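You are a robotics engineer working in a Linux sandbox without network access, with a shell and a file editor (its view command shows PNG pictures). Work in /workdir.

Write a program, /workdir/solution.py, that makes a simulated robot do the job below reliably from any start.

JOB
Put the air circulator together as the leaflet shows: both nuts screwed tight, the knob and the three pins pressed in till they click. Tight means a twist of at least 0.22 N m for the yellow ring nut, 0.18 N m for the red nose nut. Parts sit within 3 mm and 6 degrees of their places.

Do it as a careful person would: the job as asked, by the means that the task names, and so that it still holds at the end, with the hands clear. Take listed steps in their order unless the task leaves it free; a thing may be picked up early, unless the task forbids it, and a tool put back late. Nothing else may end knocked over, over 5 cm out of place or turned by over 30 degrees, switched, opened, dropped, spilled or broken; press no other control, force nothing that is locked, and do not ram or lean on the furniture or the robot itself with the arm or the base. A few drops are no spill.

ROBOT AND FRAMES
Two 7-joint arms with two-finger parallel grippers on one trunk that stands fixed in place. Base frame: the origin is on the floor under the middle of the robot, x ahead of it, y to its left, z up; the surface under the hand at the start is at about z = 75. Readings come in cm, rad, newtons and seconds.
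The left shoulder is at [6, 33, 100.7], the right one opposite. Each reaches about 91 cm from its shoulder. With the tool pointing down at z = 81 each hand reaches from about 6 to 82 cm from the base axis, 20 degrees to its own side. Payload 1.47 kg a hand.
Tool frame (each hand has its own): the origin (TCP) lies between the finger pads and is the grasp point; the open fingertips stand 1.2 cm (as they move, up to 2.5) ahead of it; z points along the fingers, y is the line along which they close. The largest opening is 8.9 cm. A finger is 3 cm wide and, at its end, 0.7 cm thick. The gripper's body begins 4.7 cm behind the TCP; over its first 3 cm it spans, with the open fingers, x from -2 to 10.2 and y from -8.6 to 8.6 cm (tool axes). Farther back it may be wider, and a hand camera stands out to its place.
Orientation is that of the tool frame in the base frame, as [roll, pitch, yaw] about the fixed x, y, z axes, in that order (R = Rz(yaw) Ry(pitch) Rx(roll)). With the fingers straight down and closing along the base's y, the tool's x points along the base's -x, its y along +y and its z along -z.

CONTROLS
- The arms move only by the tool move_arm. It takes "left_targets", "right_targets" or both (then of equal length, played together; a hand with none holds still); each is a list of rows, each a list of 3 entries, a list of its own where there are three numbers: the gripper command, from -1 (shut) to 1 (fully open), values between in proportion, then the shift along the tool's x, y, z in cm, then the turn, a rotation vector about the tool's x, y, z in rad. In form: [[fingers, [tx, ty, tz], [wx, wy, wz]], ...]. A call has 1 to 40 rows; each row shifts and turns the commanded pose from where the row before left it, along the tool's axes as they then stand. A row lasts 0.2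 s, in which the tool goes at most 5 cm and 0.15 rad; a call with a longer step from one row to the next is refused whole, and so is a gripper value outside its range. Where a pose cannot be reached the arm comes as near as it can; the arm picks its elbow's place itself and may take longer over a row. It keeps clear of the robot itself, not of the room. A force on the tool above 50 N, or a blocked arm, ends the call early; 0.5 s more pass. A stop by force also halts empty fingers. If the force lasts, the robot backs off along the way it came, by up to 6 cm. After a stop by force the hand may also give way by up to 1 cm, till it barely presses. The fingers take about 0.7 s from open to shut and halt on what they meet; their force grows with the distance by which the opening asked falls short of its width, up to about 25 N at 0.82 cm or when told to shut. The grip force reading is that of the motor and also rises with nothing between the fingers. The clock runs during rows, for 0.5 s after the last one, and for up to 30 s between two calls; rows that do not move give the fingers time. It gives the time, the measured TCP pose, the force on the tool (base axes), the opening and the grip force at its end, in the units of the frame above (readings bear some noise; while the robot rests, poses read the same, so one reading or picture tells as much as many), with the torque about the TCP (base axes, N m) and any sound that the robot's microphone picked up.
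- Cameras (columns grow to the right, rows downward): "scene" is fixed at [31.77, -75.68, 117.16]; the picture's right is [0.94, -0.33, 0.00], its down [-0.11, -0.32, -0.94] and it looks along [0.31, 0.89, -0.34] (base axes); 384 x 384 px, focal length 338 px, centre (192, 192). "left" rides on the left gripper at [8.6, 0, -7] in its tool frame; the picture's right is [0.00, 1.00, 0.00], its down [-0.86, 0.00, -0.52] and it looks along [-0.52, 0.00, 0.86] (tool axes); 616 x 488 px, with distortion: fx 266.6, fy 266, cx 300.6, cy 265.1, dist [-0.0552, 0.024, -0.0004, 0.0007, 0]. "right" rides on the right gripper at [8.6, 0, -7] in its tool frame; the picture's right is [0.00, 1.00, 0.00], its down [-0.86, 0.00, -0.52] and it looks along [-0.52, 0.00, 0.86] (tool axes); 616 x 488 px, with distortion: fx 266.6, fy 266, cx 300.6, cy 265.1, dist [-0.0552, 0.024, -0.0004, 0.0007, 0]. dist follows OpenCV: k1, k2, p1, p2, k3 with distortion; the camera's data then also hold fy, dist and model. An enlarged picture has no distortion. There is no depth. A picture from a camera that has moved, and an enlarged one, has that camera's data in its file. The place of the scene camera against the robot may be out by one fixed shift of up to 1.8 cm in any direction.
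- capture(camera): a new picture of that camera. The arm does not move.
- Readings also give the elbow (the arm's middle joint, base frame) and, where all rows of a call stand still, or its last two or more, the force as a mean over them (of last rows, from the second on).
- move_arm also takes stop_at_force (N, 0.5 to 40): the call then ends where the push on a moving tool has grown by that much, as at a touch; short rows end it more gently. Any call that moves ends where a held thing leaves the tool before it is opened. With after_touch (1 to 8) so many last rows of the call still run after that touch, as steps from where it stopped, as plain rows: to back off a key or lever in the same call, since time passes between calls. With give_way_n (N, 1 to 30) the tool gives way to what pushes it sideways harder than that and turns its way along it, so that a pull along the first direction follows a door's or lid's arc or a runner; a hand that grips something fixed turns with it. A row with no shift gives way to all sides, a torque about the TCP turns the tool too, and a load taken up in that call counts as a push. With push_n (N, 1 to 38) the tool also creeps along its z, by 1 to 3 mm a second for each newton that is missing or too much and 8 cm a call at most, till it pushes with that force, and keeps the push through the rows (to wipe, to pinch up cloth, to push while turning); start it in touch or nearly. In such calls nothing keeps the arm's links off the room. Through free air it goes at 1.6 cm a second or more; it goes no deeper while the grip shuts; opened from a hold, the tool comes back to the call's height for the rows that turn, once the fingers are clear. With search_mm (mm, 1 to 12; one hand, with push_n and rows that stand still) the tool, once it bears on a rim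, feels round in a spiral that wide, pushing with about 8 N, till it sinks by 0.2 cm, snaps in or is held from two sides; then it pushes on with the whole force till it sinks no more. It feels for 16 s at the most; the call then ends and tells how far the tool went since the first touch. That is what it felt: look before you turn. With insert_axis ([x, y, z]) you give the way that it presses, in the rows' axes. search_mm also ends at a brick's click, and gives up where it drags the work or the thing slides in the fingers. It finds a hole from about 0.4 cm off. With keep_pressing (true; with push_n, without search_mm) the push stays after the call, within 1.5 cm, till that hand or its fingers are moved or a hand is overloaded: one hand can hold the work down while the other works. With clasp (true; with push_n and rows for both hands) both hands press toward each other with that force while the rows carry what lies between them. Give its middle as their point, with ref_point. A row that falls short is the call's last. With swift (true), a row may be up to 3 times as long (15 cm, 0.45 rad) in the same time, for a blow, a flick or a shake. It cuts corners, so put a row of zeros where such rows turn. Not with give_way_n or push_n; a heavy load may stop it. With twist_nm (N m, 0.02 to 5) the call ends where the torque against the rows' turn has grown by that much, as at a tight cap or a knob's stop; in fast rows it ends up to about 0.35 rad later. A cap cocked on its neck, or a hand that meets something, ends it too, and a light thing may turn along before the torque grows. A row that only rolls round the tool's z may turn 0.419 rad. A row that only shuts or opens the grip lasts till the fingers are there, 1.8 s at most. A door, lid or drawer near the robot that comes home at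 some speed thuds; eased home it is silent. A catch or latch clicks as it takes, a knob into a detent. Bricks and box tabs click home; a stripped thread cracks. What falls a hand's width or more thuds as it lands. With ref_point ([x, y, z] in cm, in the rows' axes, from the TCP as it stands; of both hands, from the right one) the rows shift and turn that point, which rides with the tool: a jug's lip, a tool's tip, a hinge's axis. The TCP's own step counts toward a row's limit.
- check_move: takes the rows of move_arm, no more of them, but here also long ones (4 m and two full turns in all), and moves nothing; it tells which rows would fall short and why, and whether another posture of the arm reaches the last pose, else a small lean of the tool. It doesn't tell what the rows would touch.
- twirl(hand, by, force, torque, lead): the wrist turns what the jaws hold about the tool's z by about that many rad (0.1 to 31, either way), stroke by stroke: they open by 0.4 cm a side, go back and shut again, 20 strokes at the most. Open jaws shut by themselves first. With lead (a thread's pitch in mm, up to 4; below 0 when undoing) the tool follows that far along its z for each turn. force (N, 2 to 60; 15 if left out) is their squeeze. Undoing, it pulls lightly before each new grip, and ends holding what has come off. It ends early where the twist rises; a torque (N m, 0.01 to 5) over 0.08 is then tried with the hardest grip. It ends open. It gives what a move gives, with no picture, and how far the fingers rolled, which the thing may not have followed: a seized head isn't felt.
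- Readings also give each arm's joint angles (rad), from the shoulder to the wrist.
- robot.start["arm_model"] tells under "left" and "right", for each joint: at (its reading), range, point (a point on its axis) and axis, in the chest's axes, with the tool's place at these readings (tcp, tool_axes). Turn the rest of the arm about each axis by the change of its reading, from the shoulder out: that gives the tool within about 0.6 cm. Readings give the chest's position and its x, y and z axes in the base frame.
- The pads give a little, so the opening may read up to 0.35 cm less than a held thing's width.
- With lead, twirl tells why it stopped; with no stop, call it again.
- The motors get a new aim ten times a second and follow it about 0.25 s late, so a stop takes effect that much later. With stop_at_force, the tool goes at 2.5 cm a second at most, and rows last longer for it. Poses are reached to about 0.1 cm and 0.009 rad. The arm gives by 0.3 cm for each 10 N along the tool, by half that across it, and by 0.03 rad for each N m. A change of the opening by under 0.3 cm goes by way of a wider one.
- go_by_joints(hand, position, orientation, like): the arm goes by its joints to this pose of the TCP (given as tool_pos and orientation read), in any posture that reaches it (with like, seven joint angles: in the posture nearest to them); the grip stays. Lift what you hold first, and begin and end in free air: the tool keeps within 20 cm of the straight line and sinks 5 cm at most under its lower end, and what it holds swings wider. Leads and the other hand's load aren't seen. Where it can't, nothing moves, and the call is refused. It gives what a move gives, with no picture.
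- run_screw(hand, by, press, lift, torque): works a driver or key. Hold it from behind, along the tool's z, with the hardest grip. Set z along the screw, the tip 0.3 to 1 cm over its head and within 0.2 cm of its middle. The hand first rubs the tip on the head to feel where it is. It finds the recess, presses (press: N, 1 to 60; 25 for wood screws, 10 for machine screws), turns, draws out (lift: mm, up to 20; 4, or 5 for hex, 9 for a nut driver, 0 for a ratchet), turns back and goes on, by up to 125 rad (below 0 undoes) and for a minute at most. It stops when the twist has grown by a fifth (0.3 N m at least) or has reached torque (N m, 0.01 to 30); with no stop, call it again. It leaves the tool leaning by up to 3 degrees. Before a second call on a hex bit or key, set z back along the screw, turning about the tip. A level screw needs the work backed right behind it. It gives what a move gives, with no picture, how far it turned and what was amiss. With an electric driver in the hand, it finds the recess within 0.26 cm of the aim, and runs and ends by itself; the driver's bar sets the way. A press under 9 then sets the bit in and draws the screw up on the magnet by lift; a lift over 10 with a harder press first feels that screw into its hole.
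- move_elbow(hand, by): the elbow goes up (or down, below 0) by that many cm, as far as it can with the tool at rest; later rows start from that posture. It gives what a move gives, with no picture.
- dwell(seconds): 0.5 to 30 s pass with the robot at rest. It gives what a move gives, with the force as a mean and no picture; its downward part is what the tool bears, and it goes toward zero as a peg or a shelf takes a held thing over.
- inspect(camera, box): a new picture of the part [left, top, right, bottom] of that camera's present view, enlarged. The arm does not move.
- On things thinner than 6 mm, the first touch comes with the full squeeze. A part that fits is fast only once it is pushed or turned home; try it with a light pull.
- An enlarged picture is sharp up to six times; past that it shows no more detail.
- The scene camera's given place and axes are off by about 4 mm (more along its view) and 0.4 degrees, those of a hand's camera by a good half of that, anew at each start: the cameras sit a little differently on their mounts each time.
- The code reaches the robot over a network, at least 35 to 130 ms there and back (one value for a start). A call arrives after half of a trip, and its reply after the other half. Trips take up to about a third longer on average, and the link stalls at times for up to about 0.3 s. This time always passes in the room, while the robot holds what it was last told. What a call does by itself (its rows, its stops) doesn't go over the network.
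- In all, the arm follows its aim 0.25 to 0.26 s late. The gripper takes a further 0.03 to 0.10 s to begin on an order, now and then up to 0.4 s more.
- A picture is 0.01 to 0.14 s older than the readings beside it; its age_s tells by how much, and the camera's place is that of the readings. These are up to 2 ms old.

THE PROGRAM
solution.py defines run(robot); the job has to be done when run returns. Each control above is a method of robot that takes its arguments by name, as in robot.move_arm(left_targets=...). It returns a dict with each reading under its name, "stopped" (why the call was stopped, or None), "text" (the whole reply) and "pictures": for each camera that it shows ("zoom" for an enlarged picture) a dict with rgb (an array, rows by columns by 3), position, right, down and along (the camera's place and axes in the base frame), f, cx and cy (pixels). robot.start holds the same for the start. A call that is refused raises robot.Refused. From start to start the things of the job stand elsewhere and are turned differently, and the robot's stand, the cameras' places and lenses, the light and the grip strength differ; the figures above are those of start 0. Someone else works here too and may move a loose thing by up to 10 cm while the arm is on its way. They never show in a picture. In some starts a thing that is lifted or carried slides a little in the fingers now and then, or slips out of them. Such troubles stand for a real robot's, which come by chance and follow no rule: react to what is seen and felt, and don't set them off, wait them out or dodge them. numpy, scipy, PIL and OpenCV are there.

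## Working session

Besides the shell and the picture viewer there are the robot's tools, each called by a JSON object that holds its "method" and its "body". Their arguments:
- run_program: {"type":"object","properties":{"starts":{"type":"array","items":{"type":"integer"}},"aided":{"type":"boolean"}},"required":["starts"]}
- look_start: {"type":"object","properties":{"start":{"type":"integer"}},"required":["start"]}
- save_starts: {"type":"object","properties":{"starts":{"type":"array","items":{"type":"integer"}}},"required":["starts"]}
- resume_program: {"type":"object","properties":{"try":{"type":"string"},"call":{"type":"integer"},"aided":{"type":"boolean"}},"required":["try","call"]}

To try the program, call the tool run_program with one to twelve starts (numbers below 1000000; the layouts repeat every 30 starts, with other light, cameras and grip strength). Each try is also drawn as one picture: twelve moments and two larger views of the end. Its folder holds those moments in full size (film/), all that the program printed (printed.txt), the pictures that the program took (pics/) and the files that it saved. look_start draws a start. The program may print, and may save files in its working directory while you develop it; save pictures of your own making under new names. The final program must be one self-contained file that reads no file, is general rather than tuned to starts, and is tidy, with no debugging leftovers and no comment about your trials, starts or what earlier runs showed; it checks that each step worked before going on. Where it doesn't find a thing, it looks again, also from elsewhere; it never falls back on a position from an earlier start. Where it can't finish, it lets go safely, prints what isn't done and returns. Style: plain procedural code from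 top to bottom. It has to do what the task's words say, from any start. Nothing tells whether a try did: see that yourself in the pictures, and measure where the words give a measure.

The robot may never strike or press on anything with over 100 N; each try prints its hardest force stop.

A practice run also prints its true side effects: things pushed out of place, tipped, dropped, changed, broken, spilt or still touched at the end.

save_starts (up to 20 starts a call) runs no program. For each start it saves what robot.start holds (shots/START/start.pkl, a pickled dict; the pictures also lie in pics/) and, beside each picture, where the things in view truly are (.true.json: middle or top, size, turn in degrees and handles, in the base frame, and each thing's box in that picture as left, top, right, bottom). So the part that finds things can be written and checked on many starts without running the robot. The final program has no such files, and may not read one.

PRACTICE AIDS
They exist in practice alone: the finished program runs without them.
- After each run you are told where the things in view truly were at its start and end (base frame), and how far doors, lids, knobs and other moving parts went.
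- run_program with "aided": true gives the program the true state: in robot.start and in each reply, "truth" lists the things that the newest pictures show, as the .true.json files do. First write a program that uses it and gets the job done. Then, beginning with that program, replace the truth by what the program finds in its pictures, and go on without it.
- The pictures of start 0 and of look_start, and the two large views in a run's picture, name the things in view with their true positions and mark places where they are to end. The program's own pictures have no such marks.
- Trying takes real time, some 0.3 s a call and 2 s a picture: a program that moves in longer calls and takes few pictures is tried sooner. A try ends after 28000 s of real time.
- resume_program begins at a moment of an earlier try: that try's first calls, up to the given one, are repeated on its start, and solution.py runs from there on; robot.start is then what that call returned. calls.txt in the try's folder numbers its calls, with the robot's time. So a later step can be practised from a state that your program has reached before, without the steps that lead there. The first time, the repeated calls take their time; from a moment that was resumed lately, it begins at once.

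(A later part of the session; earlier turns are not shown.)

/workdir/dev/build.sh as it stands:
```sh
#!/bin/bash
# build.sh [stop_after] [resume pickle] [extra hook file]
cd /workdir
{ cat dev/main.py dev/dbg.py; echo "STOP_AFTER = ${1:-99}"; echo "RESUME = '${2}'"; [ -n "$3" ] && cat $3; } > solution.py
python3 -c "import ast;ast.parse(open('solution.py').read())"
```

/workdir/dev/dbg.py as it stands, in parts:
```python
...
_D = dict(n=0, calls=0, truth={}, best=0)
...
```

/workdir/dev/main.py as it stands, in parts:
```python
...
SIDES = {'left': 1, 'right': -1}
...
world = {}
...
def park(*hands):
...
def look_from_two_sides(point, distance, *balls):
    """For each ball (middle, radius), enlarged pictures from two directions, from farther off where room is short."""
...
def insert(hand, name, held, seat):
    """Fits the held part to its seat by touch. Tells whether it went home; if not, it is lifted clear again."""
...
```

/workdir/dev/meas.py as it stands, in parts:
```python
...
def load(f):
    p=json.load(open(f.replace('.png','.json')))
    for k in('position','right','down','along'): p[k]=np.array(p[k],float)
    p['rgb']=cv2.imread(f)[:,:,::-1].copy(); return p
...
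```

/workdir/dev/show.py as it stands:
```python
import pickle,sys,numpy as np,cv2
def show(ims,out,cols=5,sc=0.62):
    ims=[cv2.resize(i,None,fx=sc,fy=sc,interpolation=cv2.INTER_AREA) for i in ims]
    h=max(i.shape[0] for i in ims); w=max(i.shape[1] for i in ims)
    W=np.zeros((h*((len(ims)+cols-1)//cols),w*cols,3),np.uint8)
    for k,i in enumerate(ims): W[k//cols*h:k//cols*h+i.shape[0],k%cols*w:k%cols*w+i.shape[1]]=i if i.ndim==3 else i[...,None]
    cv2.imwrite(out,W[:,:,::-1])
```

```bash
cd /workdir; cat > dev/fk.py <<'E'
import pickle,glob,re,sys,numpy as np
from scipy.spatial.transform import Rotation as Ro
s=pickle.load(open(sorted(glob.glob('/workdir/shots/*/start.pkl'))[0],'rb'))
def fk(hand,q):
    m=s['arm_model'][hand]; R=np.eye(3); p=np.zeros(3); pts=[]
    for k in range(7):
        a=np.array(m['axis'][k]); c=np.array(m['point'][k]); pts.append(R@c+p)
        Q=Ro.from_rotvec(a*(q[k]-m['at'][k])).as_matrix()
        p=p+R@(c-Q@c); R=R@Q
    pts.append(R@np.array(m['tcp'])+p)
    return np.array(pts)+[0,0,100.7]
def rows(run):
    for l in open('/workdir/runs/%s/log.txt'%run):
        m=re.search(r'^ *(\d+) +([\d.]+) +(move_|go_by|twirl) ([lr]).* J([-\d.,]+)',l)
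        if m: yield int(m[1]),m[3],{'l':'left','r':'right'}[m[4]],np.array([float(x) for x in m[5].split(',')])
if __name__=='__main__':
    np.set_printoptions(precision=0,suppress=True)
    lo=np.array([47.7,39,75]); hi=np.array([71.4,59,97])
    for n,k,h,q in rows(sys.argv[1]):
        if h!='left': continue
        P=fk(h,q); L=np.vstack([np.linspace(P[i],P[i+1],10) for i in range(1,7)])
        d=np.linalg.norm(np.maximum(np.maximum(lo-L,L-hi),0),axis=1)
        if d.min()<13: print(n,k,'dist %.1f'%d.min(),L[d.argmin()],'elbow',P[3],'wrist',P[5],'tcp',P[7])
E
python3 dev/fk.py 037_start76; dev/lg 037_start76 343 397 | grep -E "move_|go_by|REF"; grep -l "door frame.*90 at the start, 8" runs/*/* 2>/dev/null | head
```

```text
3 move_ dist 9.2 [ 50.  33. 104.] elbow [ -3.  29. 129.] wrist [ 31.  31. 121.] tcp [ 50.  33. 104.]
92 move_ dist 12.7 [52. 26. 97.] elbow [ 16.  25. 128.] wrist [ 43.  24. 105.] tcp [57. 23. 83.]
96 move_ dist 12.0 [51. 27. 93.] elbow [ 18.  23. 126.] wrist [ 43.  24. 102.] tcp [56. 24. 79.]
357 move_ dist 7.7 [ 51.  34. 103.] elbow [ 34.  40. 108.] wrist [66. 29. 99.] tcp [83. 17. 84.]
401 move_ dist 7.7 [ 51.  34. 103.] elbow [ 34.  40. 108.] wrist [66. 29. 99.] tcp [84. 17. 86.]
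 344 920.1 move_ r 16 [36.16 -42.25 107.89] F [0.5 0.4 -1.] w 8.83 J-0.0,-1.0,-0.5,2.6,0.3,1.0,-1.1 
 347 926.3 move_ l 24 [84.56 18.61 85.47] F [-0.7 0.1 0.5] w 8.88 J0.4,1.0,-0.5,1.1,1.3,0.7,-1.4 
 349 930.8 move_ l 19 [81.43 10.75 84.37] F [-0.5 -0.6 -0.1] w 8.88 J1.1,1.4,-1.2,1.3,1.0,0.3,0.4 
 350 930.8 > move_aside pin [94.5 12.22 75.79]
 350 930.8 < move_aside None
 351 940.2 move_ l 22 [36.03 42.16 108.07] F [0. -0.6 -0.3] w 8.88 J1.9,0.9,-2.9,2.6,1.0,1.6,-1.8 
 352 945.6 go_by l 0 [35.94 41.99 108.01] F [0.2 0.3 0.4] w 8.88 J-0.1,-1.0,-0.5,2.7,0.3,1.0,-1.1 
 355 951.8 move_ l 24 [82.29 11.09 85.43] F [0.4 1. 0.5] w 8.88 J0.4,0.9,-0.1,1.2,-0.8,0.5,1.2 
 357 956.2 move_ l 19 [84.75 18.51 85.59] F [-0.1 -0.2 -0.2] w 8.88 J-0.4,1.2,0.9,1.2,-0.6,0.5,-0.5 
 358 956.2 > move_aside pin [94.6 12.19 75.79]
 358 956.2 < move_aside None
 359 965.8 move_ l 24 [35.9 42.04 107.93] F [0.9 -0.3 0.5] w 8.88 J-2.7,1.4,2.3,2.6,-0.4,1.1,-0.5 
 360 965.8 REFUSED go_by_joints refused: it found no way there; nothing moved
 361 970.9 go_by l 0 [35.95 41.96 108.01] F [0.2 -0.3 -0.1] w 8.88 J-0.1,-1.0,-0.5,2.7,0.3,1.0,-1.1 
 364 976.7 move_ l 23 [84.3 16.62 86.88] F [-0.4 1. 0.8] w 8.88 J0.4,1.0,-0.4,1.1,0.8,0.6,-0.7 
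 366 979.9 move_ l 12 [80.36 12.97 82.7] F [0.6 -0.5 0.1] w 8.88 J0.5,1.0,-0.1,1.4,1.0,-0.5,-0.6 
 368 991.6 move_ l 23 [36.27 41.99 107.94] F [-0.3 -0.2 0.] w 8.88 J-2.5,1.6,2.3,2.6,-0.7,1.2,-0.4 
 369 998.1 go_by l 0 [35.98 41.98 107.96] F [0.6 -0.7 0.] w 8.88 J-0.1,-1.0,-0.5,2.7,0.3,1.0,-1.1 
 372 1004.0 move_ l 23 [84.38 16.53 86.8] F [0. 0.3 -0.1] w 8.88 J0.4,1.0,-0.4,1.1,0.8,0.6,-0.8 
 374 1007.2 move_ l 12 [80.34 12.83 82.9] F [-0.3 0.4 -0.4] w 8.88 J0.5,1.0,-0.1,1.4,1.0,-0.5,-0.6 
 375 1007.2 > move_aside pin [94.54 12.22 75.79]
 375 1007.2 < move_aside None
 376 1018.3 move_ l 23 [36.16 41.88 108.16] F [0.3 0.3 0.6] w 8.88 J-0.9,-0.8,0.1,2.6,0.9,1.4,-1.7 
 377 1020.0 go_by l 0 [36. 42.03 107.98] F [-0.2 -0.2 0.3] w 8.88 J-0.1,-1.0,-0.5,2.7,0.3,1.0,-1.1 
 380 1026.0 move_ l 24 [84.5 18.87 85.66] F [0.4 -0.2 0.2] w 8.88 J0.4,1.0,-0.5,1.1,1.3,0.7,-1.4 
 382 1030.2 move_ l 18 [82.48 10.86 85.42] F [-0.2 1.4 0.3] w 8.88 J1.0,1.3,-1.1,1.2,0.9,0.6,0.3 
 383 1030.2 > move_aside pin [94.61 12.16 75.79]
 383 1030.2 < move_aside None
 384 1039.5 move_ l 24 [35.99 41.87 107.71] F [-0.2 -0.2 -0.4] w 8.88 J1.9,0.9,-2.9,2.6,1.0,1.6,-1.8 
 385 1043.5 go_by l 0 [35.95 42. 108.01] F [0.3 -0.2 -0.8] w 8.88 J-0.1,-1.0,-0.5,2.7,0.3,1.0,-1.1 
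 388 1049.5 move_ l 23 [84.38 16.47 86.62] F [0.5 0.5 0.4] w 8.88 J0.4,1.0,-0.4,1.1,0.8,0.6,-0.8 
 390 1052.6 move_ l 12 [80.24 12.91 82.92] F [0.5 1. -0.7] w 8.88 J0.5,1.0,-0.1,1.4,1.0,-0.5,-0.6 
 392 1064.4 move_ l 23 [35.99 41.95 107.89] F [-0.3 -0.2 -1.8] w 8.88 J0.1,-0.4,-0.8,2.2,-2.6,-1.1,1.6 
 395 1069.7 move_ l 24 [74.93 16.11 92.41] F [0.4 0.5 0.] w 8.88 J0.7,1.3,-1.6,0.9,-1.7,-1.1,3.1 left SHORT: row 19 (row 19: joint 7 at its end (1 is at the shoulder); short by 1.5 cm and 0.035 rad)
 396 1070.7 move_ l 7 [75.05 16.13 92.49] F [-0.9 -0.1 0.6] w 8.88 J0.7,1.4,-1.8,0.9,-1.6,-1.1,3.1 left SHORT: row 2 (row 2: joint 7 at its end (1 is at the shoulder); short by 2.3 cm and 0.052 rad)
 397 1075.2 move_ l 20 [36.21 42.16 108.2] F [0.2 -0.7 -0.2] w 8.88 J1.3,0.4,-2.4,2.3,-2.1,-1.5,1.1 
```

```bash
cd /workdir; cat > dev/hook_far.py <<'E'

_START = int(os.getcwd().split('start')[-1])
_play = play
def play(hand, steps, **options):
    if _START != 106 or not _D.get('far'): return _play(hand, steps, **options)
    for k in range(0, len(steps), 3):
        r = _play(hand, steps[k:k+3], **options)
        if r['stopped'] or 'out of reach' in r['text']: break
    return r
_get = get_bearings
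def get_bearings():
    _get(); _D['far'] = 1
    world['loose'] = []
    park(*SIDES)
    point = np.array([90.8, 12.8, 77.7])
    for k in range(5):
        look_from_two_sides(point, 19.7)
        park(*SIDES)
    return False
E
dev/build.sh 99 '' dev/hook_far.py
```

```text
(no output)
```

{"method": "run_program", "body": {"starts": [76,106], "aided": true}}

```text
start 76: the program ran to its end; ended at 148 s after 40 calls; force stops 0; side effects: none; picture: runs/038_start76/film.png
truly, at the start (base frame, cm): air circulator base middle [64.0, -8.2, 83.6], turned -90.0 degrees; white rear guard middle [71.7, 21.8, 78.2], turned -90.0 degrees; blue impeller middle [55.1, 10.7, 77.4], turned -90.0 degrees; black front guard middle [69.7, -47.1, 78.6], turned 180.0 degrees; grey speed knob middle [44.4, -48.1, 76.8], turned 61.0 degrees; yellow ring nut middle [56.8, 24.3, 76.6], turned -75.0 degrees; red nose nut middle [50.1, -47.6, 76.9], turned 69.0 degrees; orange push pin middle [45.4, -37.5, 77.2], turned 89.0 degrees; orange push pin middle [46.9, -25.2, 77.2], turned 92.0 degrees; orange push pin middle [61.6, -23.6, 77.2], turned -57.0 degrees; green work board middle [63.4, -8.2, 76.0], turned -90.0 degrees
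truly, at the end (base frame, cm): air circulator base middle [64.0, -8.2, 83.6], turned -90.0 degrees; white rear guard middle [71.7, 21.8, 78.2], turned -90.0 degrees; blue impeller middle [55.1, 10.7, 77.4], turned -90.0 degrees; black front guard middle [69.7, -47.1, 78.6], turned 180.0 degrees; grey speed knob middle [44.4, -48.1, 76.8], turned 61.0 degrees; yellow ring nut middle [56.8, 24.3, 76.6], turned -75.0 degrees; red nose nut middle [50.1, -47.6, 76.9], turned 69.0 degrees; orange push pin middle [45.4, -37.5, 77.2], turned 89.0 degrees; orange push pin middle [46.9, -25.2, 77.2], turned 92.0 degrees; orange push pin middle [61.6, -23.6, 77.2], turned -57.0 degrees; base tier left snap bead middle [48.2, 58.9, 96.7], slid to 0.0 (shut 0.0, open 0.4); base tier left side panel middle [48.1, 58.9, 87.2], turned to 90.0 degrees (shut 0.0, open 90.0); base tier left door middle [61.0, 39.0, 87.1], turned to -0.0 degrees (shut 0.0, open 150.0); base tier front snap bead middle [71.9, 39.4, 96.7], slid to 0.0 (shut 0.0, open 0.4); base tier door frame middle [71.9, 39.2, 84.6], turned to 90.0 degrees (shut 0.0, open 90.0)
truly, parts that move: base tier left side panel turns from 0 (shut) to 90 (open) degrees: 90 at the start, 90 to 90 on the way, 90 at the end; base tier left door turns from 0 (shut) to 150 (open) degrees: 0 at the start, 0 to 0 on the way, -0 at the end; base tier front snap bead slides from 0 (shut) to 4 (open) mm: 0 at the start, 0 to 0 on the way, 0 at the end; base tier door frame turns from 0 (shut) to 90 (open) degrees: 90 at the start, 89.6 to 90 on the way, 90 at the end; base tier right door turns from 0 (shut) to 150 (open) degrees: 0 at the start, 0 to 0 on the way, -0 at the end; base tier left snap bead slides from 0 (shut) to 4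 (open) mm: 0 at the start, 0 to 0 on the way, 0 at the end
Not fitted: knob, rear guard, ring nut, impeller, nose nut, front guard, pin, pin, pin

start 106: the program ran to its end; ended at 241 s after 148 calls; force stops 0; side effects: none; picture: runs/038_start106/film.png
truly, at the start (base frame, cm): air circulator base middle [64.0, -8.2, 83.6], turned -90.0 degrees; white rear guard middle [71.7, 21.8, 78.2], turned -90.0 degrees; blue impeller middle [55.1, 10.7, 77.4], turned -90.0 degrees; black front guard middle [69.7, -47.1, 78.6], turned 180.0 degrees; grey speed knob middle [44.4, -48.1, 76.8], turned 61.0 degrees; yellow ring nut middle [56.8, 24.3, 76.6], turned -75.0 degrees; red nose nut middle [50.1, -47.6, 76.9], turned 69.0 degrees; orange push pin middle [45.4, -37.5, 77.2], turned 89.0 degrees; orange push pin middle [46.9, -25.2, 77.2], turned 92.0 degrees; orange push pin middle [61.6, -23.6, 77.2], turned -57.0 degrees; green work board middle [63.4, -8.2, 76.0], turned -90.0 degrees
truly, at the end (base frame, cm): air circulator base middle [64.0, -8.2, 83.6], turned -90.0 degrees; white rear guard middle [71.7, 21.8, 78.2], turned -90.0 degrees; blue impeller middle [55.1, 10.7, 77.4], turned -90.0 degrees; black front guard middle [69.7, -47.1, 78.6], turned 180.0 degrees; grey speed knob middle [44.4, -48.1, 76.8], turned 61.0 degrees; yellow ring nut middle [56.8, 24.3, 76.6], turned -75.0 degrees; red nose nut middle [50.1, -47.6, 76.9], turned 69.0 degrees; orange push pin middle [45.4, -37.5, 77.2], turned 89.0 degrees; orange push pin middle [46.9, -25.2, 77.2], turned 92.0 degrees; orange push pin middle [61.6, -23.6, 77.2], turned -57.0 degrees; base tier left snap bead middle [48.2, 58.9, 96.7], slid to 0.0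 (shut 0.0, open 0.4); base tier left side panel middle [48.1, 58.9, 87.2], turned to 90.0 degrees (shut 0.0, open 90.0); base tier left door middle [61.0, 39.0, 87.1], turned to 0.0 degrees (shut 0.0, open 150.0); base tier front snap bead middle [71.9, 39.4, 96.7], slid to 0.0 (shut 0.0, open 0.4); base tier door frame middle [71.9, 39.2, 84.6], turned to 89.9 degrees (shut 0.0, open 90.0)
truly, parts that move: base tier left side panel turns from 0 (shut) to 90 (open) degrees: 90 at the start, 90 to 90 on the way, 90 at the end; base tier left door turns from 0 (shut) to 150 (open) degrees: 0 at the start, 0 to 0 on the way, 0 at the end; base tier front snap bead slides from 0 (shut) to 4 (open) mm: 0 at the start, 0 to 0 on the way, 0 at the end; base tier door frame turns from 0 (shut) to 90 (open) degrees: 90 at the start, 89.9 to 90 on the way, 89.9 at the end; base tier right door turns from 0 (shut) to 150 (open) degrees: 0 at the start, 0 to 0 on the way, 0 at the end; base tier left snap bead slides from 0 (shut) to 4 (open) mm: 0 at the start, 0 to 0 on the way, 0 at the end; base tier right side panel turns from 0 (shut) to 90 (open) degrees: 90 at the start, 90 to 90 on the way, 90 at the end
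Not fitted: knob, rear guard, ring nut, impeller, nose nut, front guard, pin, pin, pin
```

```bash
cd /workdir; python3 dev/fk.py 038_start106; echo; python3 dev/fk.py 038_start76; dev/lg 038_start76 10 45 | cut -c1-150
```

```text
3 move_ dist 9.2 [ 50.  33. 104.] elbow [ -3.  29. 129.] wrist [ 31.  31. 121.] tcp [ 50.  33. 104.]
26 move_ dist 12.6 [ 40.  37. 107.] elbow [-15.  40. 120.] wrist [ 20.  43. 121.] tcp [ 40.  37. 107.]
27 move_ dist 12.5 [ 47.  34. 109.] elbow [-10.  40. 125.] wrist [ 24.  38. 120.] tcp [ 47.  34. 109.]
28 move_ dist 6.0 [52. 33. 99.] elbow [ -0.  36. 130.] wrist [ 30.  34. 112.] tcp [52. 33. 99.]
29 move_ dist 11.5 [60. 28. 99.] elbow [  8.  32. 130.] wrist [ 37.  30. 110.] tcp [60. 28. 99.]
39 move_ dist 12.7 [ 75.  29. 104.] elbow [ 32.  30. 115.] wrist [ 66.  29. 108.] tcp [87. 24. 93.]
42 move_ dist 10.7 [ 67.  30. 102.] elbow [ 24.  24. 123.] wrist [ 57.  29. 111.] tcp [73. 24. 92.]
43 move_ dist 9.4 [ 65.  31. 102.] elbow [ 15.  30. 129.] wrist [ 48.  34. 117.] tcp [66. 30. 99.]
44 move_ dist 9.3 [ 62.  35. 105.] elbow [  7.  38. 130.] wrist [ 41.  39. 120.] tcp [ 62.  35. 105.]
45 move_ dist 8.9 [ 52.  33. 104.] elbow [ -1.  41. 128.] wrist [ 32.  39. 119.] tcp [ 52.  33. 104.]
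46 move_ dist 10.0 [ 45.  35. 106.] elbow [ -9.  44. 124.] wrist [ 26.  43. 120.] tcp [ 45.  35. 106.]
50 move_ dist 11.3 [ 40.  40. 106.] elbow [-14.  35. 123.] wrist [ 20.  43. 121.] tcp [ 40.  40. 106.]
51 move_ dist 7.5 [ 46.  38. 104.] elbow [ -9.  34. 126.] wrist [ 25.  38. 119.] tcp [ 46.  38. 104.]
52 move_ dist 10.9 [ 52.  29. 101.] elbow [ -1.  32. 130.] wrist [ 32.  30. 116.] tcp [ 52.  29. 101.]
62 move_ dist 10.5 [ 48.  31. 104.] elbow [ 34.  37. 108.] wrist [65. 23. 99.] tcp [82. 16. 81.]
63 move_ dist 9.7 [ 48.  34. 105.] elbow [ 34.  40. 109.] wrist [ 65.  27. 101.] tcp [84. 17. 86.]
64 move_ dist 7.9 [ 48.  37. 105.] elbow [ 34.  42. 107.] wrist [ 66.  29. 102.] tcp [83. 17. 87.]
65 move_ dist 6.1 [ 49.  37. 103.] elbow [ 34.  43. 104.] wrist [ 67.  31. 101.] tcp [85. 18. 87.]
66 move_ dist 6.1 [ 49.  37. 103.] elbow [ 34.  43. 104.] wrist [ 67.  31. 101.] tcp [85. 18. 87.]
67 move_ dist 8.5 [ 50.  37. 105.] elbow [ 32.  45. 107.] wrist [ 64.  31. 104.] tcp [80. 16. 90.]
68 move_ dist 11.6 [ 70.  29. 103.] elbow [ 25.  53. 113.] wrist [ 57.  39. 109.] tcp [75. 26. 97.]
69 move_ dist 12.2 [ 64.  29. 104.] elbow [ 18.  57. 114.] wrist [ 49.  41. 112.] tcp [ 67.  26. 100.]
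70 move_ dist 12.4 [ 61.  30. 105.] elbow [ 10.  59. 115.] wrist [ 42.  44. 115.] tcp [ 61.  30. 105.]
71 move_ dist 9.3 [ 53.  34. 105.] elbow [  2.  60. 113.] wrist [ 34.  46. 117.] tcp [ 53.  34. 105.]
76 move_ dist 11.3 [ 40.  40. 106.] elbow [-14.  35. 123.] wrist [ 20.  43. 121.] tcp [ 40.  40. 106.]
77 move_ dist 9.1 [ 47.  34. 104.] elbow [ -9.  36. 126.] wrist [ 26.  36. 119.] tcp [ 47.  34. 104.]
78 move_ dist 7.4 [ 54.  34. 102.] elbow [ -1.  34. 130.] wrist [ 32.  33. 116.] tcp [ 54.  34. 102.]
79 move_ dist 10.4 [59. 29. 97.] elbow [  8.  32. 130.] wrist [ 37.  30. 110.] tcp [59. 29. 97.]
86 move_ dist 12.6 [ 47.  29. 104.] elbow [ 34.  35. 110.] wrist [63. 21. 97.] tcp [80. 10. 81.]
87 move_ dist 10.8 [ 50.  33. 106.] elbow [ 33.  40. 111.] wrist [ 64.  27. 101.] tcp [82. 16. 86.]
88 move_ dist 9.7 [ 55.  35. 106.] elbow [ 33.  42. 109.] wrist [ 66.  31. 104.] tcp [85. 18. 92.]
89 move_ dist 8.1 [ 52.  37. 105.] elbow [ 34.  42. 107.] wrist [ 67.  32. 103.] tcp [86. 19. 91.]
90 move_ dist 11.7 [ 63.  35. 108.] elbow [ 30.  47. 112.] wrist [ 63.  35. 108.] tcp [81. 22. 95.]
92 move_ dist 12.4 [ 63.  28. 103.] elbow [ 15.  55. 119.] wrist [ 47.  40. 113.] tcp [ 65.  27. 101.]
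93 move_ dist 9.9 [ 57.  31. 103.] elbow [  8.  57. 118.] wrist [ 40.  43. 114.] tcp [ 58.  30. 101.]
94 move_ dist 8.4 [ 49.  32. 102.] elbow [ -1.  59. 113.] wrist [ 32.  46. 115.] tcp [ 49.  32. 102.]
95 move_ dist 12.5 [ 43.  41. 109.] elbow [-10.  57. 109.] wrist [ 23.  53. 120.] tcp [ 43.  41. 109.]
100 move_ dist 10.5 [ 49.  35. 107.] elbow [ -5.  39. 127.] wrist [ 29.  42. 122.] tcp [ 49.  35. 107.]
101 move_ dist 11.1 [ 55.  29. 103.] elbow [  4.  38. 130.] wrist [ 37.  35. 118.] tcp [ 56.  29. 102.]
103 move_ dist 9.2 [ 67.  31. 102.] elbow [ 18.  29. 128.] wrist [ 51.  34. 116.] tcp [69. 29. 98.]
104 move_ dist 10.3 [ 71.  30. 102.] elbow [ 25.  26. 122.] wrist [ 58.  30. 112.] tcp [77. 26. 94.]
119 move_ dist 10.2 [ 54.  29. 100.] elbow [  2.  22. 128.] wrist [ 34.  26. 115.] tcp [ 54.  29. 100.]
120 move_ dist 9.8 [ 49.  32. 104.] elbow [ -5.  22. 126.] wrist [ 29.  31. 120.] tcp [ 49.  32. 104.]
121 move_ dist 12.7 [ 43.  37. 109.] elbow [ -6.  17. 123.] wrist [ 23.  37. 125.] tcp [ 43.  37. 109.]
126 move_ dist 10.5 [ 49.  35. 107.] elbow [ -5.  39. 127.] wrist [ 29.  42. 122.] tcp [ 49.  35. 107.]
127 move_ dist 7.0 [ 56.  34. 102.] elbow [  3.  38. 130.] wrist [ 36.  38. 118.] tcp [ 56.  34. 102.]
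133 move_ dist 12.5 [72. 27. 98.] elbow [ 32.  25. 113.] wrist [ 65.  26. 102.] tcp [83. 22. 83.]
143 move_ dist 9.5 [ 60.  30. 101.] elbow [  7.  24. 129.] wrist [ 38.  23. 113.] tcp [ 60.  30. 101.]
144 move_ dist 11.0 [51. 28. 99.] elbow [ -1.  21. 127.] wrist [ 31.  26. 115.] tcp [51. 28. 99.]
145 move_ dist 11.4 [ 47.  36. 108.] elbow [ -6.  19. 125.] wrist [ 26.  34. 123.] tcp [ 47.  36. 108.]

3 move_ dist 9.2 [ 50.  33. 104.] elbow [ -3.  29. 129.] wrist [ 31.  31. 121.] tcp [ 50.  33. 104.]
26 move_ dist 6.1 [ 49.  37. 103.] elbow [ 34.  43. 104.] wrist [ 67.  31. 101.] tcp [85. 17. 90.]
30 move_ dist 5.8 [ 60.  36. 102.] elbow [ 34.  43. 106.] wrist [ 67.  34. 100.] tcp [86. 22. 87.]
 11 16.8 move_ r 6 [47.72 -8.05 103.88] F [-0.2 0.1 -0.4] w 8.89 J-0.3,-0.6,0.9,2.5,0.2,0.3,0.4 
 13 20.1 move_ r 10 [36.25 -42.1 108.28] F [-0.3 0.2 -1.2] w 8.89 J0.1,-1.1,-0.6,2.6,0.1,1.0,-1.0 
 14 20.1 fingers [0.18 -0.01 -0.21] 0.93
 14 20.1 fingers [-0.12 0.01 0.11] 0.96
 14 20.1 chart imp:55/10=1.08 rea:70/22=0.77,72/-49=0.20 fro:70/-46=0.87,87/-2=0.24,44/-47=0.21 rin:57/24=0.99 nos:50/-47=0.94 kno:44/-48=0.92 pin:45/
 14 20.1 > look_at_fan
 15 27.3 move_ r 16 [52.47 -9.61 96.38] F [0.9 0.4 -0.1] w 8.89 J-0.7,-0.3,1.1,2.5,-0.1,0.0,0.5 
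 17 32.0 move_ r 17 [63.41 -7.01 99.76] F [-0.3 0.1 -0.1] w 8.89 J-0.1,0.8,1.0,1.1,-0.6,1.5,-0.4 
 18 32.0 fit#1 track_fan base score 0.67 [66.3 -8.23 75.9] moved [-0.1 -0.12 -0.] tilt 0.0 yaw 0.4 | err [-0.1 -0.03 -0.] yaw 0 tilt 0
 18 32.0 < look_at_fan ..
 19 36.6 move_ r 18 [35.97 -42.09 108.21] F [0.4 0.7 -0.6] w 8.89 J-2.6,1.5,2.3,2.6,-0.5,1.1,-0.4 
 20 41.9 go_by r 0 [36.03 -42. 108.] F [0.4 0. -0.1] w 8.89 J-0.1,-1.0,-0.5,2.7,0.3,1.0,-1.1 
 21 48.3 move_ l 24 [80.65 10.24 82.66] F [1. -0.4 -0.3] w 8.91 J-2.1,-1.3,2.1,1.5,0.3,0.0,0.9 
 22 52.8 move_ l 20 [84.53 18.46 85.46] F [0.4 -0.7 -0.5] w 8.91 J-2.9,-1.0,3.0,1.1,1.0,0.6,-1.3 
 23 58.2 move_ l 24 [36.01 42.07 108.12] F [0.5 -0.1 0.3] w 8.91 J-2.8,1.3,2.4,2.7,-0.2,1.0,-0.7 
 24 63.6 go_by l 0 [36.02 42. 108.07] F [-0.8 0.7 0.1] w 8.91 J-0.1,-1.0,-0.5,2.7,0.3,1.0,-1.1 
 25 69.4 move_ l 25 [82.57 8.3 84.06] F [0.3 0.8 0.1] w 8.91 J0.2,1.2,0.6,0.9,-1.6,1.1,1.7 
 26 74.7 move_ l 23 [85.21 18.73 88.9] F [0.1 -0.2 0.6] w 8.91 J-0.5,1.4,1.3,1.1,-1.0,0.6,-0.3 STOP23: the arm was blocked (forearm on something outsi
 27 80.0 move_ l 23 [36.05 42.16 107.78] F [0.1 0.3 0.3] w 8.91 J-2.5,1.6,2.3,2.6,-0.7,1.2,-0.3 the left forearm leant on something, up to 10 N hardes
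 28 85.8 go_by l 0 [35.96 41.97 108.01] F [0.1 0.8 -0.6] w 8.91 J-0.1,-1.0,-0.5,2.7,0.3,1.0,-1.1 hardest press of base, trunk or arm so far: 47 N
 29 91.4 move_ l 24 [81.81 10.69 83.92] F [0.5 1.1 0.9] w 8.91 J0.1,1.0,0.4,1.2,-1.6,0.7,1.7 hardest press of base, trunk or arm so far: 47 N
 30 96.3 move_ l 19 [85.34 18.48 88.24] F [0. -0.2 0.6] w 8.91 J-0.5,1.3,1.1,1.1,-0.9,0.6,-0.4 STOP19: the arm was blocked (forearm on something outsi
 31 101.2 move_ l 22 [36.09 41.9 107.92] F [0.1 0.1 0.1] w 8.91 J-2.5,1.6,2.3,2.6,-0.6,1.2,-0.4 the left forearm leant on something, up to 4 N hardest
 32 106.8 go_by l 0 [36.01 41.95 107.98] F [-0.2 -0.1 0.5] w 8.91 J-0.1,-1.0,-0.5,2.7,0.3,1.0,-1.1 hardest press of base, trunk or arm so far: 47 N
 33 112.2 move_ l 23 [84.58 18.49 85.44] F [0.8 0.2 0.8] w 8.91 J0.4,1.0,-0.5,1.1,1.3,0.7,-1.4 hardest press of base, trunk or arm so far: 47 N
 34 117.3 move_ l 23 [82.48 8.14 84.27] F [0.1 0.1 0.2] w 8.91 J1.0,1.6,-1.4,1.0,0.8,0.7,0.9 hardest press of base, trunk or arm so far: 47 N
 35 122.9 move_ l 25 [35.95 41.9 107.8] F [0.6 -0.8 0.7] w 8.91 J2.0,0.9,-2.9,2.6,1.0,1.5,-1.7 hardest press of base, trunk or arm so far: 47 N
 36 127.7 go_by l 0 [35.98 41.97 107.96] F [-0.6 -0.6 0.1] w 8.91 J-0.1,-1.0,-0.5,2.7,0.3,1.0,-1.1 hardest press of base, trunk or arm so far: 47 N
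 37 133.0 move_ l 23 [84.44 18.27 85.56] F [-0.9 0.2 -0.4] w 8.91 J0.4,1.0,-0.5,1.1,1.3,0.7,-1.4 hardest press of base, trunk or arm so far: 47 N
 38 137.7 move_ l 20 [80.9 10.04 82.59] F [0.8 0.6 -0.8] w 8.91 J1.1,1.6,-1.2,1.3,1.1,0.2,0.4 hardest press of base, trunk or arm so far: 47 N
 39 143.1 move_ l 24 [36.06 41.98 107.86] F [-0.5 0. 0.1] w 8.91 J1.9,0.9,-2.9,2.6,1.0,1.5,-1.8 hardest press of base, trunk or arm so far: 47 N
 40 147.8 go_by l 0 [35.99 42.02 108.02] F [-1.3 0. -0.2] w 8.91 J-0.1,-1.0,-0.5,2.7,0.3,1.0,-1.1 hardest press of base, trunk or arm so far: 47 N
```

```bash
cd /workdir; grep -c -E "blocked|leant|hardest press" runs/0[23]*/log.txt | grep -v ":0" ; grep -h -E "blocked|leant" runs/02[5-9]*/log.txt runs/03[0-7]*/log.txt | sed -E 's/ +/ /g' | cut -c1-260 | head -20; cat dev/plantest.py; cat dev/offline.py | head -40; ls runs/037_start101
```

```text
runs/035_start96/log.txt:1
runs/038_start106/log.txt:84
runs/038_start76/log.txt:15
 692 1808.3 move_ l 17 [ 36.18 42.03 107.98] F [ 0.9 -0.1 -0.2] w 8.85 J-2.3,1.8,2.3,2.6,-0.8,1.3,-0.2 the left forearm leant on something, up to 18 N
import sys; sys.path.insert(0,'/workdir/dev')
from offline import *
import json
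def layout(s):
    d={}
    for c in ['scene','left','right']:
        for t in json.load(open(f'/workdir/shots/{s}/pics/000_{c}.true.json'))['things']:
            if truepose(t)[0]: d[(t['name'],tuple(t['centre']))]=truepose(t)+(t,)
    return list(d.values())
def room(B):
    G=m.GRID-B[:2]; box=lambda x0,x1,y0,y1: ((G[...,0]>x0)&(G[...,0]<x1)&(G[...,1]>y0)&(G[...,1]<y1)).astype(np.uint8)
    mat=box(-21.8,15.8,-42.8,42.8); off=m.distance_from(mat); tall=m.distance_from(box(-22,30,45.8,99)|box(20.5,50,-25,25))
    world['mat']=mat; world['areas']=[(0*off,-.9),(np.maximum(off-1.3,0),0),(m.distance_from(box(-14.8,-11.5,-40,-27)),1.2),(np.maximum(tall-.7,0),22)]
def desc(plan,pose):
    if not plan: return 'NONE'
    h,g,seat=plan; lean=np.degrees(np.arcsin(g[1][2,0])); a=m.compose(pose,g); b=m.compose(seat,g)
    low=m.carry(g,[-1.5 if lean>=0 else 1.5,0,2.5])[2]
    return '%s%+.0f r%.1f>%.1f s%.0f>%.0f'%(h[0].upper(),lean,m.swing_and_roll(h,a)[1],m.swing_and_roll(h,b)[1],m.stretch(h,a),m.stretch(h,b))
if __name__=='__main__':
  for s in map(int,sys.argv[1:]):
    reset(); T=layout(s); B=[p for k,p,_ in T if k=='base'][0]; world['base']=B; room(B[0]); t0=time.time()
    things=[]
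    for k,p,t in T:
        if k=='base': continue
        if t['tilt']>5:
            R=m.turn([np.radians(t['tilt']),0,0]); c=np.array(t['centre']); p=(c-m.PARTS[k]['height']/2*R[:,2]+[0,0,.05 if t['tilt']<80 else -.05],R)
        things.append((k,p))
    o=f'{s}:'
    for name,ear in m.STEPS:
        seat=m.seat_of(name,ear)
        i=min([i for i,(k,p) in enumerate(things) if k==name],key=lambda i:m.span(m.nearest_hand(seat[0]),things[i][1][0])); pose=things.pop(i)[1]
        world['loose']=[(k,p[0]) for k,p in things]
        plan=m.plan_move(name,pose,seat,8 if name in m.GUARDS else 1,0); o+=' '+name[:3]+' '+desc(plan,pose)
        if not plan:
            spot=m.free_spot(name); o+=' ['+desc(m.plan_move(name,pose,spot,1,0),pose)+' %s '%spot[0][:2]+desc(m.plan_move(name,spot,seat,8 if name in m.GUARDS else 1,0),spot)+']'
        world['fitted'].append((name,m.compose(m.inverse(world['base']),m.raised(seat,-m.PARTS[name].get('thread',0)))))
        if name=='knob':
            h=m.nearest_hand(B[0])
            if m.span(h,B[0])>68.3:
                while m.span(h,world['base'][0])>67.7: world['base']=(world['base'][0]-[.1,0,0],B[1])
    print(o,'%.0fs'%(time.time()-t0))
import sys; sys.path.insert(0,'/workdir/dev')
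import numpy as np, pickle, time, cv2
import main as m
from main import world
from show import show
np.set_printoptions(precision=2,suppress=True,linewidth=200)
RUNS=['018_start%d'%s for s in(0,7,13,14)]+['017_start%d'%s for s in(1,6,9,12)]
KEY={'speed knob':'knob','nose':'nose nut','ring nut':'ring nut','push pin':'pin','impeller':'impeller','rear':'rear guard','black front':'front guard','circulator base':'base'}
def truepose(t):
    k=[v for n,v in KEY.items() if n in t['name']]
    if not k or 'foot_top_z' not in t: return None,None
    k=k[0]; a=np.radians(t['yaw']+90); off={'rear guard':1.1,'front guard':1.1,'impeller':.45,'base':-2.4}.get(k,0)
    return k,(np.array([t['centre'][0]-off*np.cos(a),t['centre'][1]-off*np.sin(a),t['foot_top_z'][0]]),m.yawed(a))
def reset():
    world.clear(); world.update({'chance':np.random.default_rng(0),'shoulders':{'left':np.array([6,33,100.7]),'right':np.array([6,-33,100.7])},
      'fingers':dict.fromkeys(m.SIDES,1.),'mount error':dict.fromkeys(m.SIDES,(m.ZERO,m.UPRIGHT)),'cameras':{},'green':{},'level':75.9,'loose':[],'fitted':[],'to do':list(m.STEPS),'readings':{}})
def view(p):
    h=p['hand']; world['readings'].update({h+'_tool_pos':p['tool'][0],h+'_orientation':m.Rotation.from_matrix(p['tool'][1]).as_euler('xyz'),h+'_grip_width':p['w']})
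    v=m.make_view(h,p); v['tag']=p['tag']; v['full']='dist' in p; return v
def load(d):
    reset(); L,T=pickle.load(open(f'/workdir/runs/{d}/log.pkl','rb')); S=[]
    for h in m.SIDES:
        W=[p for p in L if p['hand']==h and p['tag'] in('survey','park')]; W=[view(W[i]) for i in(1,3,0)]
        m.calibrate(h,W); S+=W
    return S,L,[truepose(t)+(t,) for t in T if truepose(t)[0]]
def draw(v,name,pose,gamma=.7):
    im=(255*(v['rgb']/255)**gamma).astype(np.uint8); im[v['hidden']>0]//=2
    for u in m.project(v,m.outline(m.MODELS[name],pose,v)[:,:3]): cv2.circle(im,tuple(int(x) for x in np.round(u*16)),16,(255,0,255),-1,cv2.LINE_AA,4)
    return im
if __name__=='__main__':
    ims=[]
    PAL=np.array([(60,140,80),(150,100,60),(240,200,120),(200,190,170),(255,255,255),(0,0,0),(0,80,255),(255,0,0),(255,130,0),(255,255,0)])
    for d in RUNS:
        S,L,T=load(d); t0=time.time()
        m.chart_room(S); b=m.chart_base(S); world['base']=b; tb=[p for k,p,_ in T if k=='base'][0]
        print(d,world['mount error']['left'],world['mount error']['right'],'base',b[0]-tb[0],round(np.degrees(m.heading(b[1]))))
        for views in ([S] if d[2]=='7' else [S,S[2::3]]):
            pl=m.chart_parts(views); o='   '
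            for k,ps in pl.items():
                tr=[p[0] for n,p,_ in T if n==k]
calls.txt
film
film.png
fits
log.txt
pics
printed.txt
solution.py
world_131.pkl
world_162.pkl
world_18.pkl
world_207.pkl
world_237.pkl
world_320.pkl
world_407.pkl
world_64.pkl
world_93.pkl
```

```bash
cd /workdir; dev/lg 035_start96 680 694 | grep -E "move_|go_by|plan|>" | cut -c1-200; python3 dev/fk.py 035_start96 >/dev/null; python3 - <<'E'
import sys; sys.path.insert(0,'/workdir/dev')
import fk, numpy as np, glob, os, pickle
np.set_printoptions(precision=0,suppress=True)
for n,k,h,q in fk.rows('035_start96'):
    if 684<=n<=692: P=fk.fk(h,q); print(n,h,'elbow',P[3],'wrist',P[5],'tcp',P[7])
# swivel statistics
S=[]
for d in glob.glob('runs/029_*')+glob.glob('runs/036_*')+glob.glob('runs/037_*'):
    for n,k,h,q in fk.rows(os.path.basename(d)):
        P=fk.fk(h,q); s=1 if h=='left' else -1
        e=P[3]-(P[0]+P[5])/2; S.append((np.linalg.norm(P[5]-P[0]),P[5][2],s*e[1],e[2],P[5][0]))
S=np.array(S)
for lo,hi in((20,40),(40,50),(50,56),(56,61),(61,70)):
    T=S[(S[:,0]>=lo)&(S[:,0]<hi)]; print(lo,hi,len(T),'out',np.percentile(T[:,2],[0,5,50,95,100]),'up',np.percentile(T[:,3],[0,1,5,50,100]),'wrist z',np.percentile(T[:,1],[0,1,5,50]))
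w=pickle.load(open('runs/037_start101/world_64.pkl','rb')); print(type(w), list(w)[:30] if isinstance(w,dict) else '')
E
sed -n 60,120p dev/dbg.py
```

```text
 681 1782.7 go_by r 0 [36.05 -41.96 108.02] F [0.2 0. -0.6] w 8.81 J-0.1,-1.0,-0.5,2.7,0.3,1.0,-1.1 
 682 1786.7 move_ l 17 [49.38 8.09 93.32] F [0. -0.1 -0.1] w 8.85 J-1.2,1.2,1.7,2.6,-2.4,0.8,1.5 
 684 1791.6 move_ l 21 [49.48 -5.62 93.28] F [-0.3 0.2 0.5] w 8.85 J0.1,0.9,1.3,1.8,-1.8,1.9,2.2 
 685 1791.6 > inspect_seat pin 1 False
 685 1791.6 > look_at_fan [75.65 1.27 90.53]
 686 1795.1 move_ l 7 [57.16 -3.7 100.26] F [-0.5 -0.6 -1.] w 8.85 J-0.0,0.9,1.5,1.5,-1.6,1.8,1.9 
 689 1803.0 move_ l 35 [67.12 10.66 100.37] F [0.7 0.7 0.1] w 8.85 J-0.5,1.6,2.0,1.2,-1.1,1.6,-1.0 
 692 1808.3 move_ l 17 [36.18 42.03 107.98] F [0.9 -0.1 -0.2] w 8.85 J-2.3,1.8,2.3,2.6,-0.8,1.3,-0.2 the left forearm leant on something, up to 18 N
 693 1813.0 go_by l 0 [36.08 42. 108.] F [1. 0.7 0.] w 8.85 J-0.1,-1.0,-0.5,2.7,0.3,1.0,-1.1 
684 left elbow [ 29.  26. 118.] wrist [ 31.  -9. 110.] tcp [52. -4. 95.]
686 left elbow [ 29.  28. 119.] wrist [ 39.  -6. 123.] tcp [ 55.  -6. 103.]
689 left elbow [ 34.  43. 102.] wrist [ 64.  29. 114.] tcp [66.  9. 98.]
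692 left elbow [-11.  57.  97.] wrist [ 17.  54. 119.] tcp [ 37.  41. 108.]
20 40 2751 out [-26. -18.  -3.  11.  28.] up [-15. -11.  -5.  10.  30.] wrist z [ 86.  90.  99. 121.]
40 50 1504 out [-17.  -9.   2.  14.  22.] up [-1.  5. 12. 21. 25.] wrist z [ 89.  93.  98. 106.]
50 56 1466 out [-16.  -9.   5.  12.  18.] up [-10.  -1.   8.  16.  19.] wrist z [ 92.  97. 101. 113.]
56 61 2273 out [-13.  -7.   4.  10.  16.] up [-6.  3.  7. 11. 16.] wrist z [ 91.  94. 101. 115.]
61 70 720 out [-7. -5.  3.  6. 10.] up [-2. -1.  3.  7.  9.] wrist z [ 90.  94.  99. 117.]
<class 'dict'> ['chance', 'shoulders', 'fingers', 'mount error', 'cameras', 'green', 'level', 'clicks', 'tried', 'put down', 'loose', 'fitted', 'to do', 'mat', 'zone', 'areas', 'base']
        _log('>', fn, *[_short(x) for x in a]); r = f(*a); _log('<', fn, _short(r)); return r
    globals()[fn] = g
for _f in ('draw_clear','pick_up','insert','set_down','move_aside','tighten','draw_fan_nearer','inspect_seat','find_part','look_at_fan'): _trace(_f)
_chart = chart_parts
def chart_parts(views):
    r = _chart(views); _log('  chart', ' '.join(k[:3] + ':' + ','.join('%.0f/%.0f=%.2f' % (p[0], p[1], s) for p, s in v) for k, v in r.items())); return r
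_plan = plan_move
def plan_move(name, pose, goals, grips, costs):
    r = _plan(name, pose, goals, grips, costs); _D['plans'] = _D.get('plans', 0) + 1
    if r:
        h, g, s = r; a, b = compose(pose, g), compose(s, g); lean = np.arctan2(g[1][2,0], -g[1][2,2])
        _D['plan'] = '%s%+.0f' % (h[0].upper(), np.degrees(lean))
        _log('  plan', name, _D['plan'], 'grip', g[0], 'roll %.1f>%.1f stretch %.0f>%.0f' % (swing_and_roll(h,a)[1], swing_and_roll(h,b)[1], stretch(h,a), stretch(h,b)), 'lean %.0f>%.0f goal tilt %.0f' % (np.degrees(tilt(-a[1])), np.degrees(tilt(-b[1])), np.degrees(tilt(s[1]))) if len(goals) > 1 or tilt(pose[1]) > .1 else '')
    else: _log('  plan', name, 'NONE')
    return r
_fit_part = fit_part
def fit_part(name, ear):
    if len(STEPS) - len(world['to do']) >= STOP_AFTER: return False
    pickle.dump({k: v for k, v in world.items() if k not in ('robot','readings')}, open('world_%d.pkl' % _D['calls'], 'wb'))
    _D['plans'] = 0; _log('=====', name, ear); r = _fit_part(name, ear)
    _log('=====', name[:5], 'ok' if r else 'FAILED', _D.get('plan'), 'x%d' % _D['plans'] if _D['plans'] != 1 else '', loud=not r or _D['plans'] != 1); return r
_bearings = get_bearings
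def get_bearings():
    if not RESUME: return _bearings()
    world.update(pickle.load(open(RESUME, 'rb'))); _D['calls'] = int(RESUME.split('_')[-1][:-4]); return True
```

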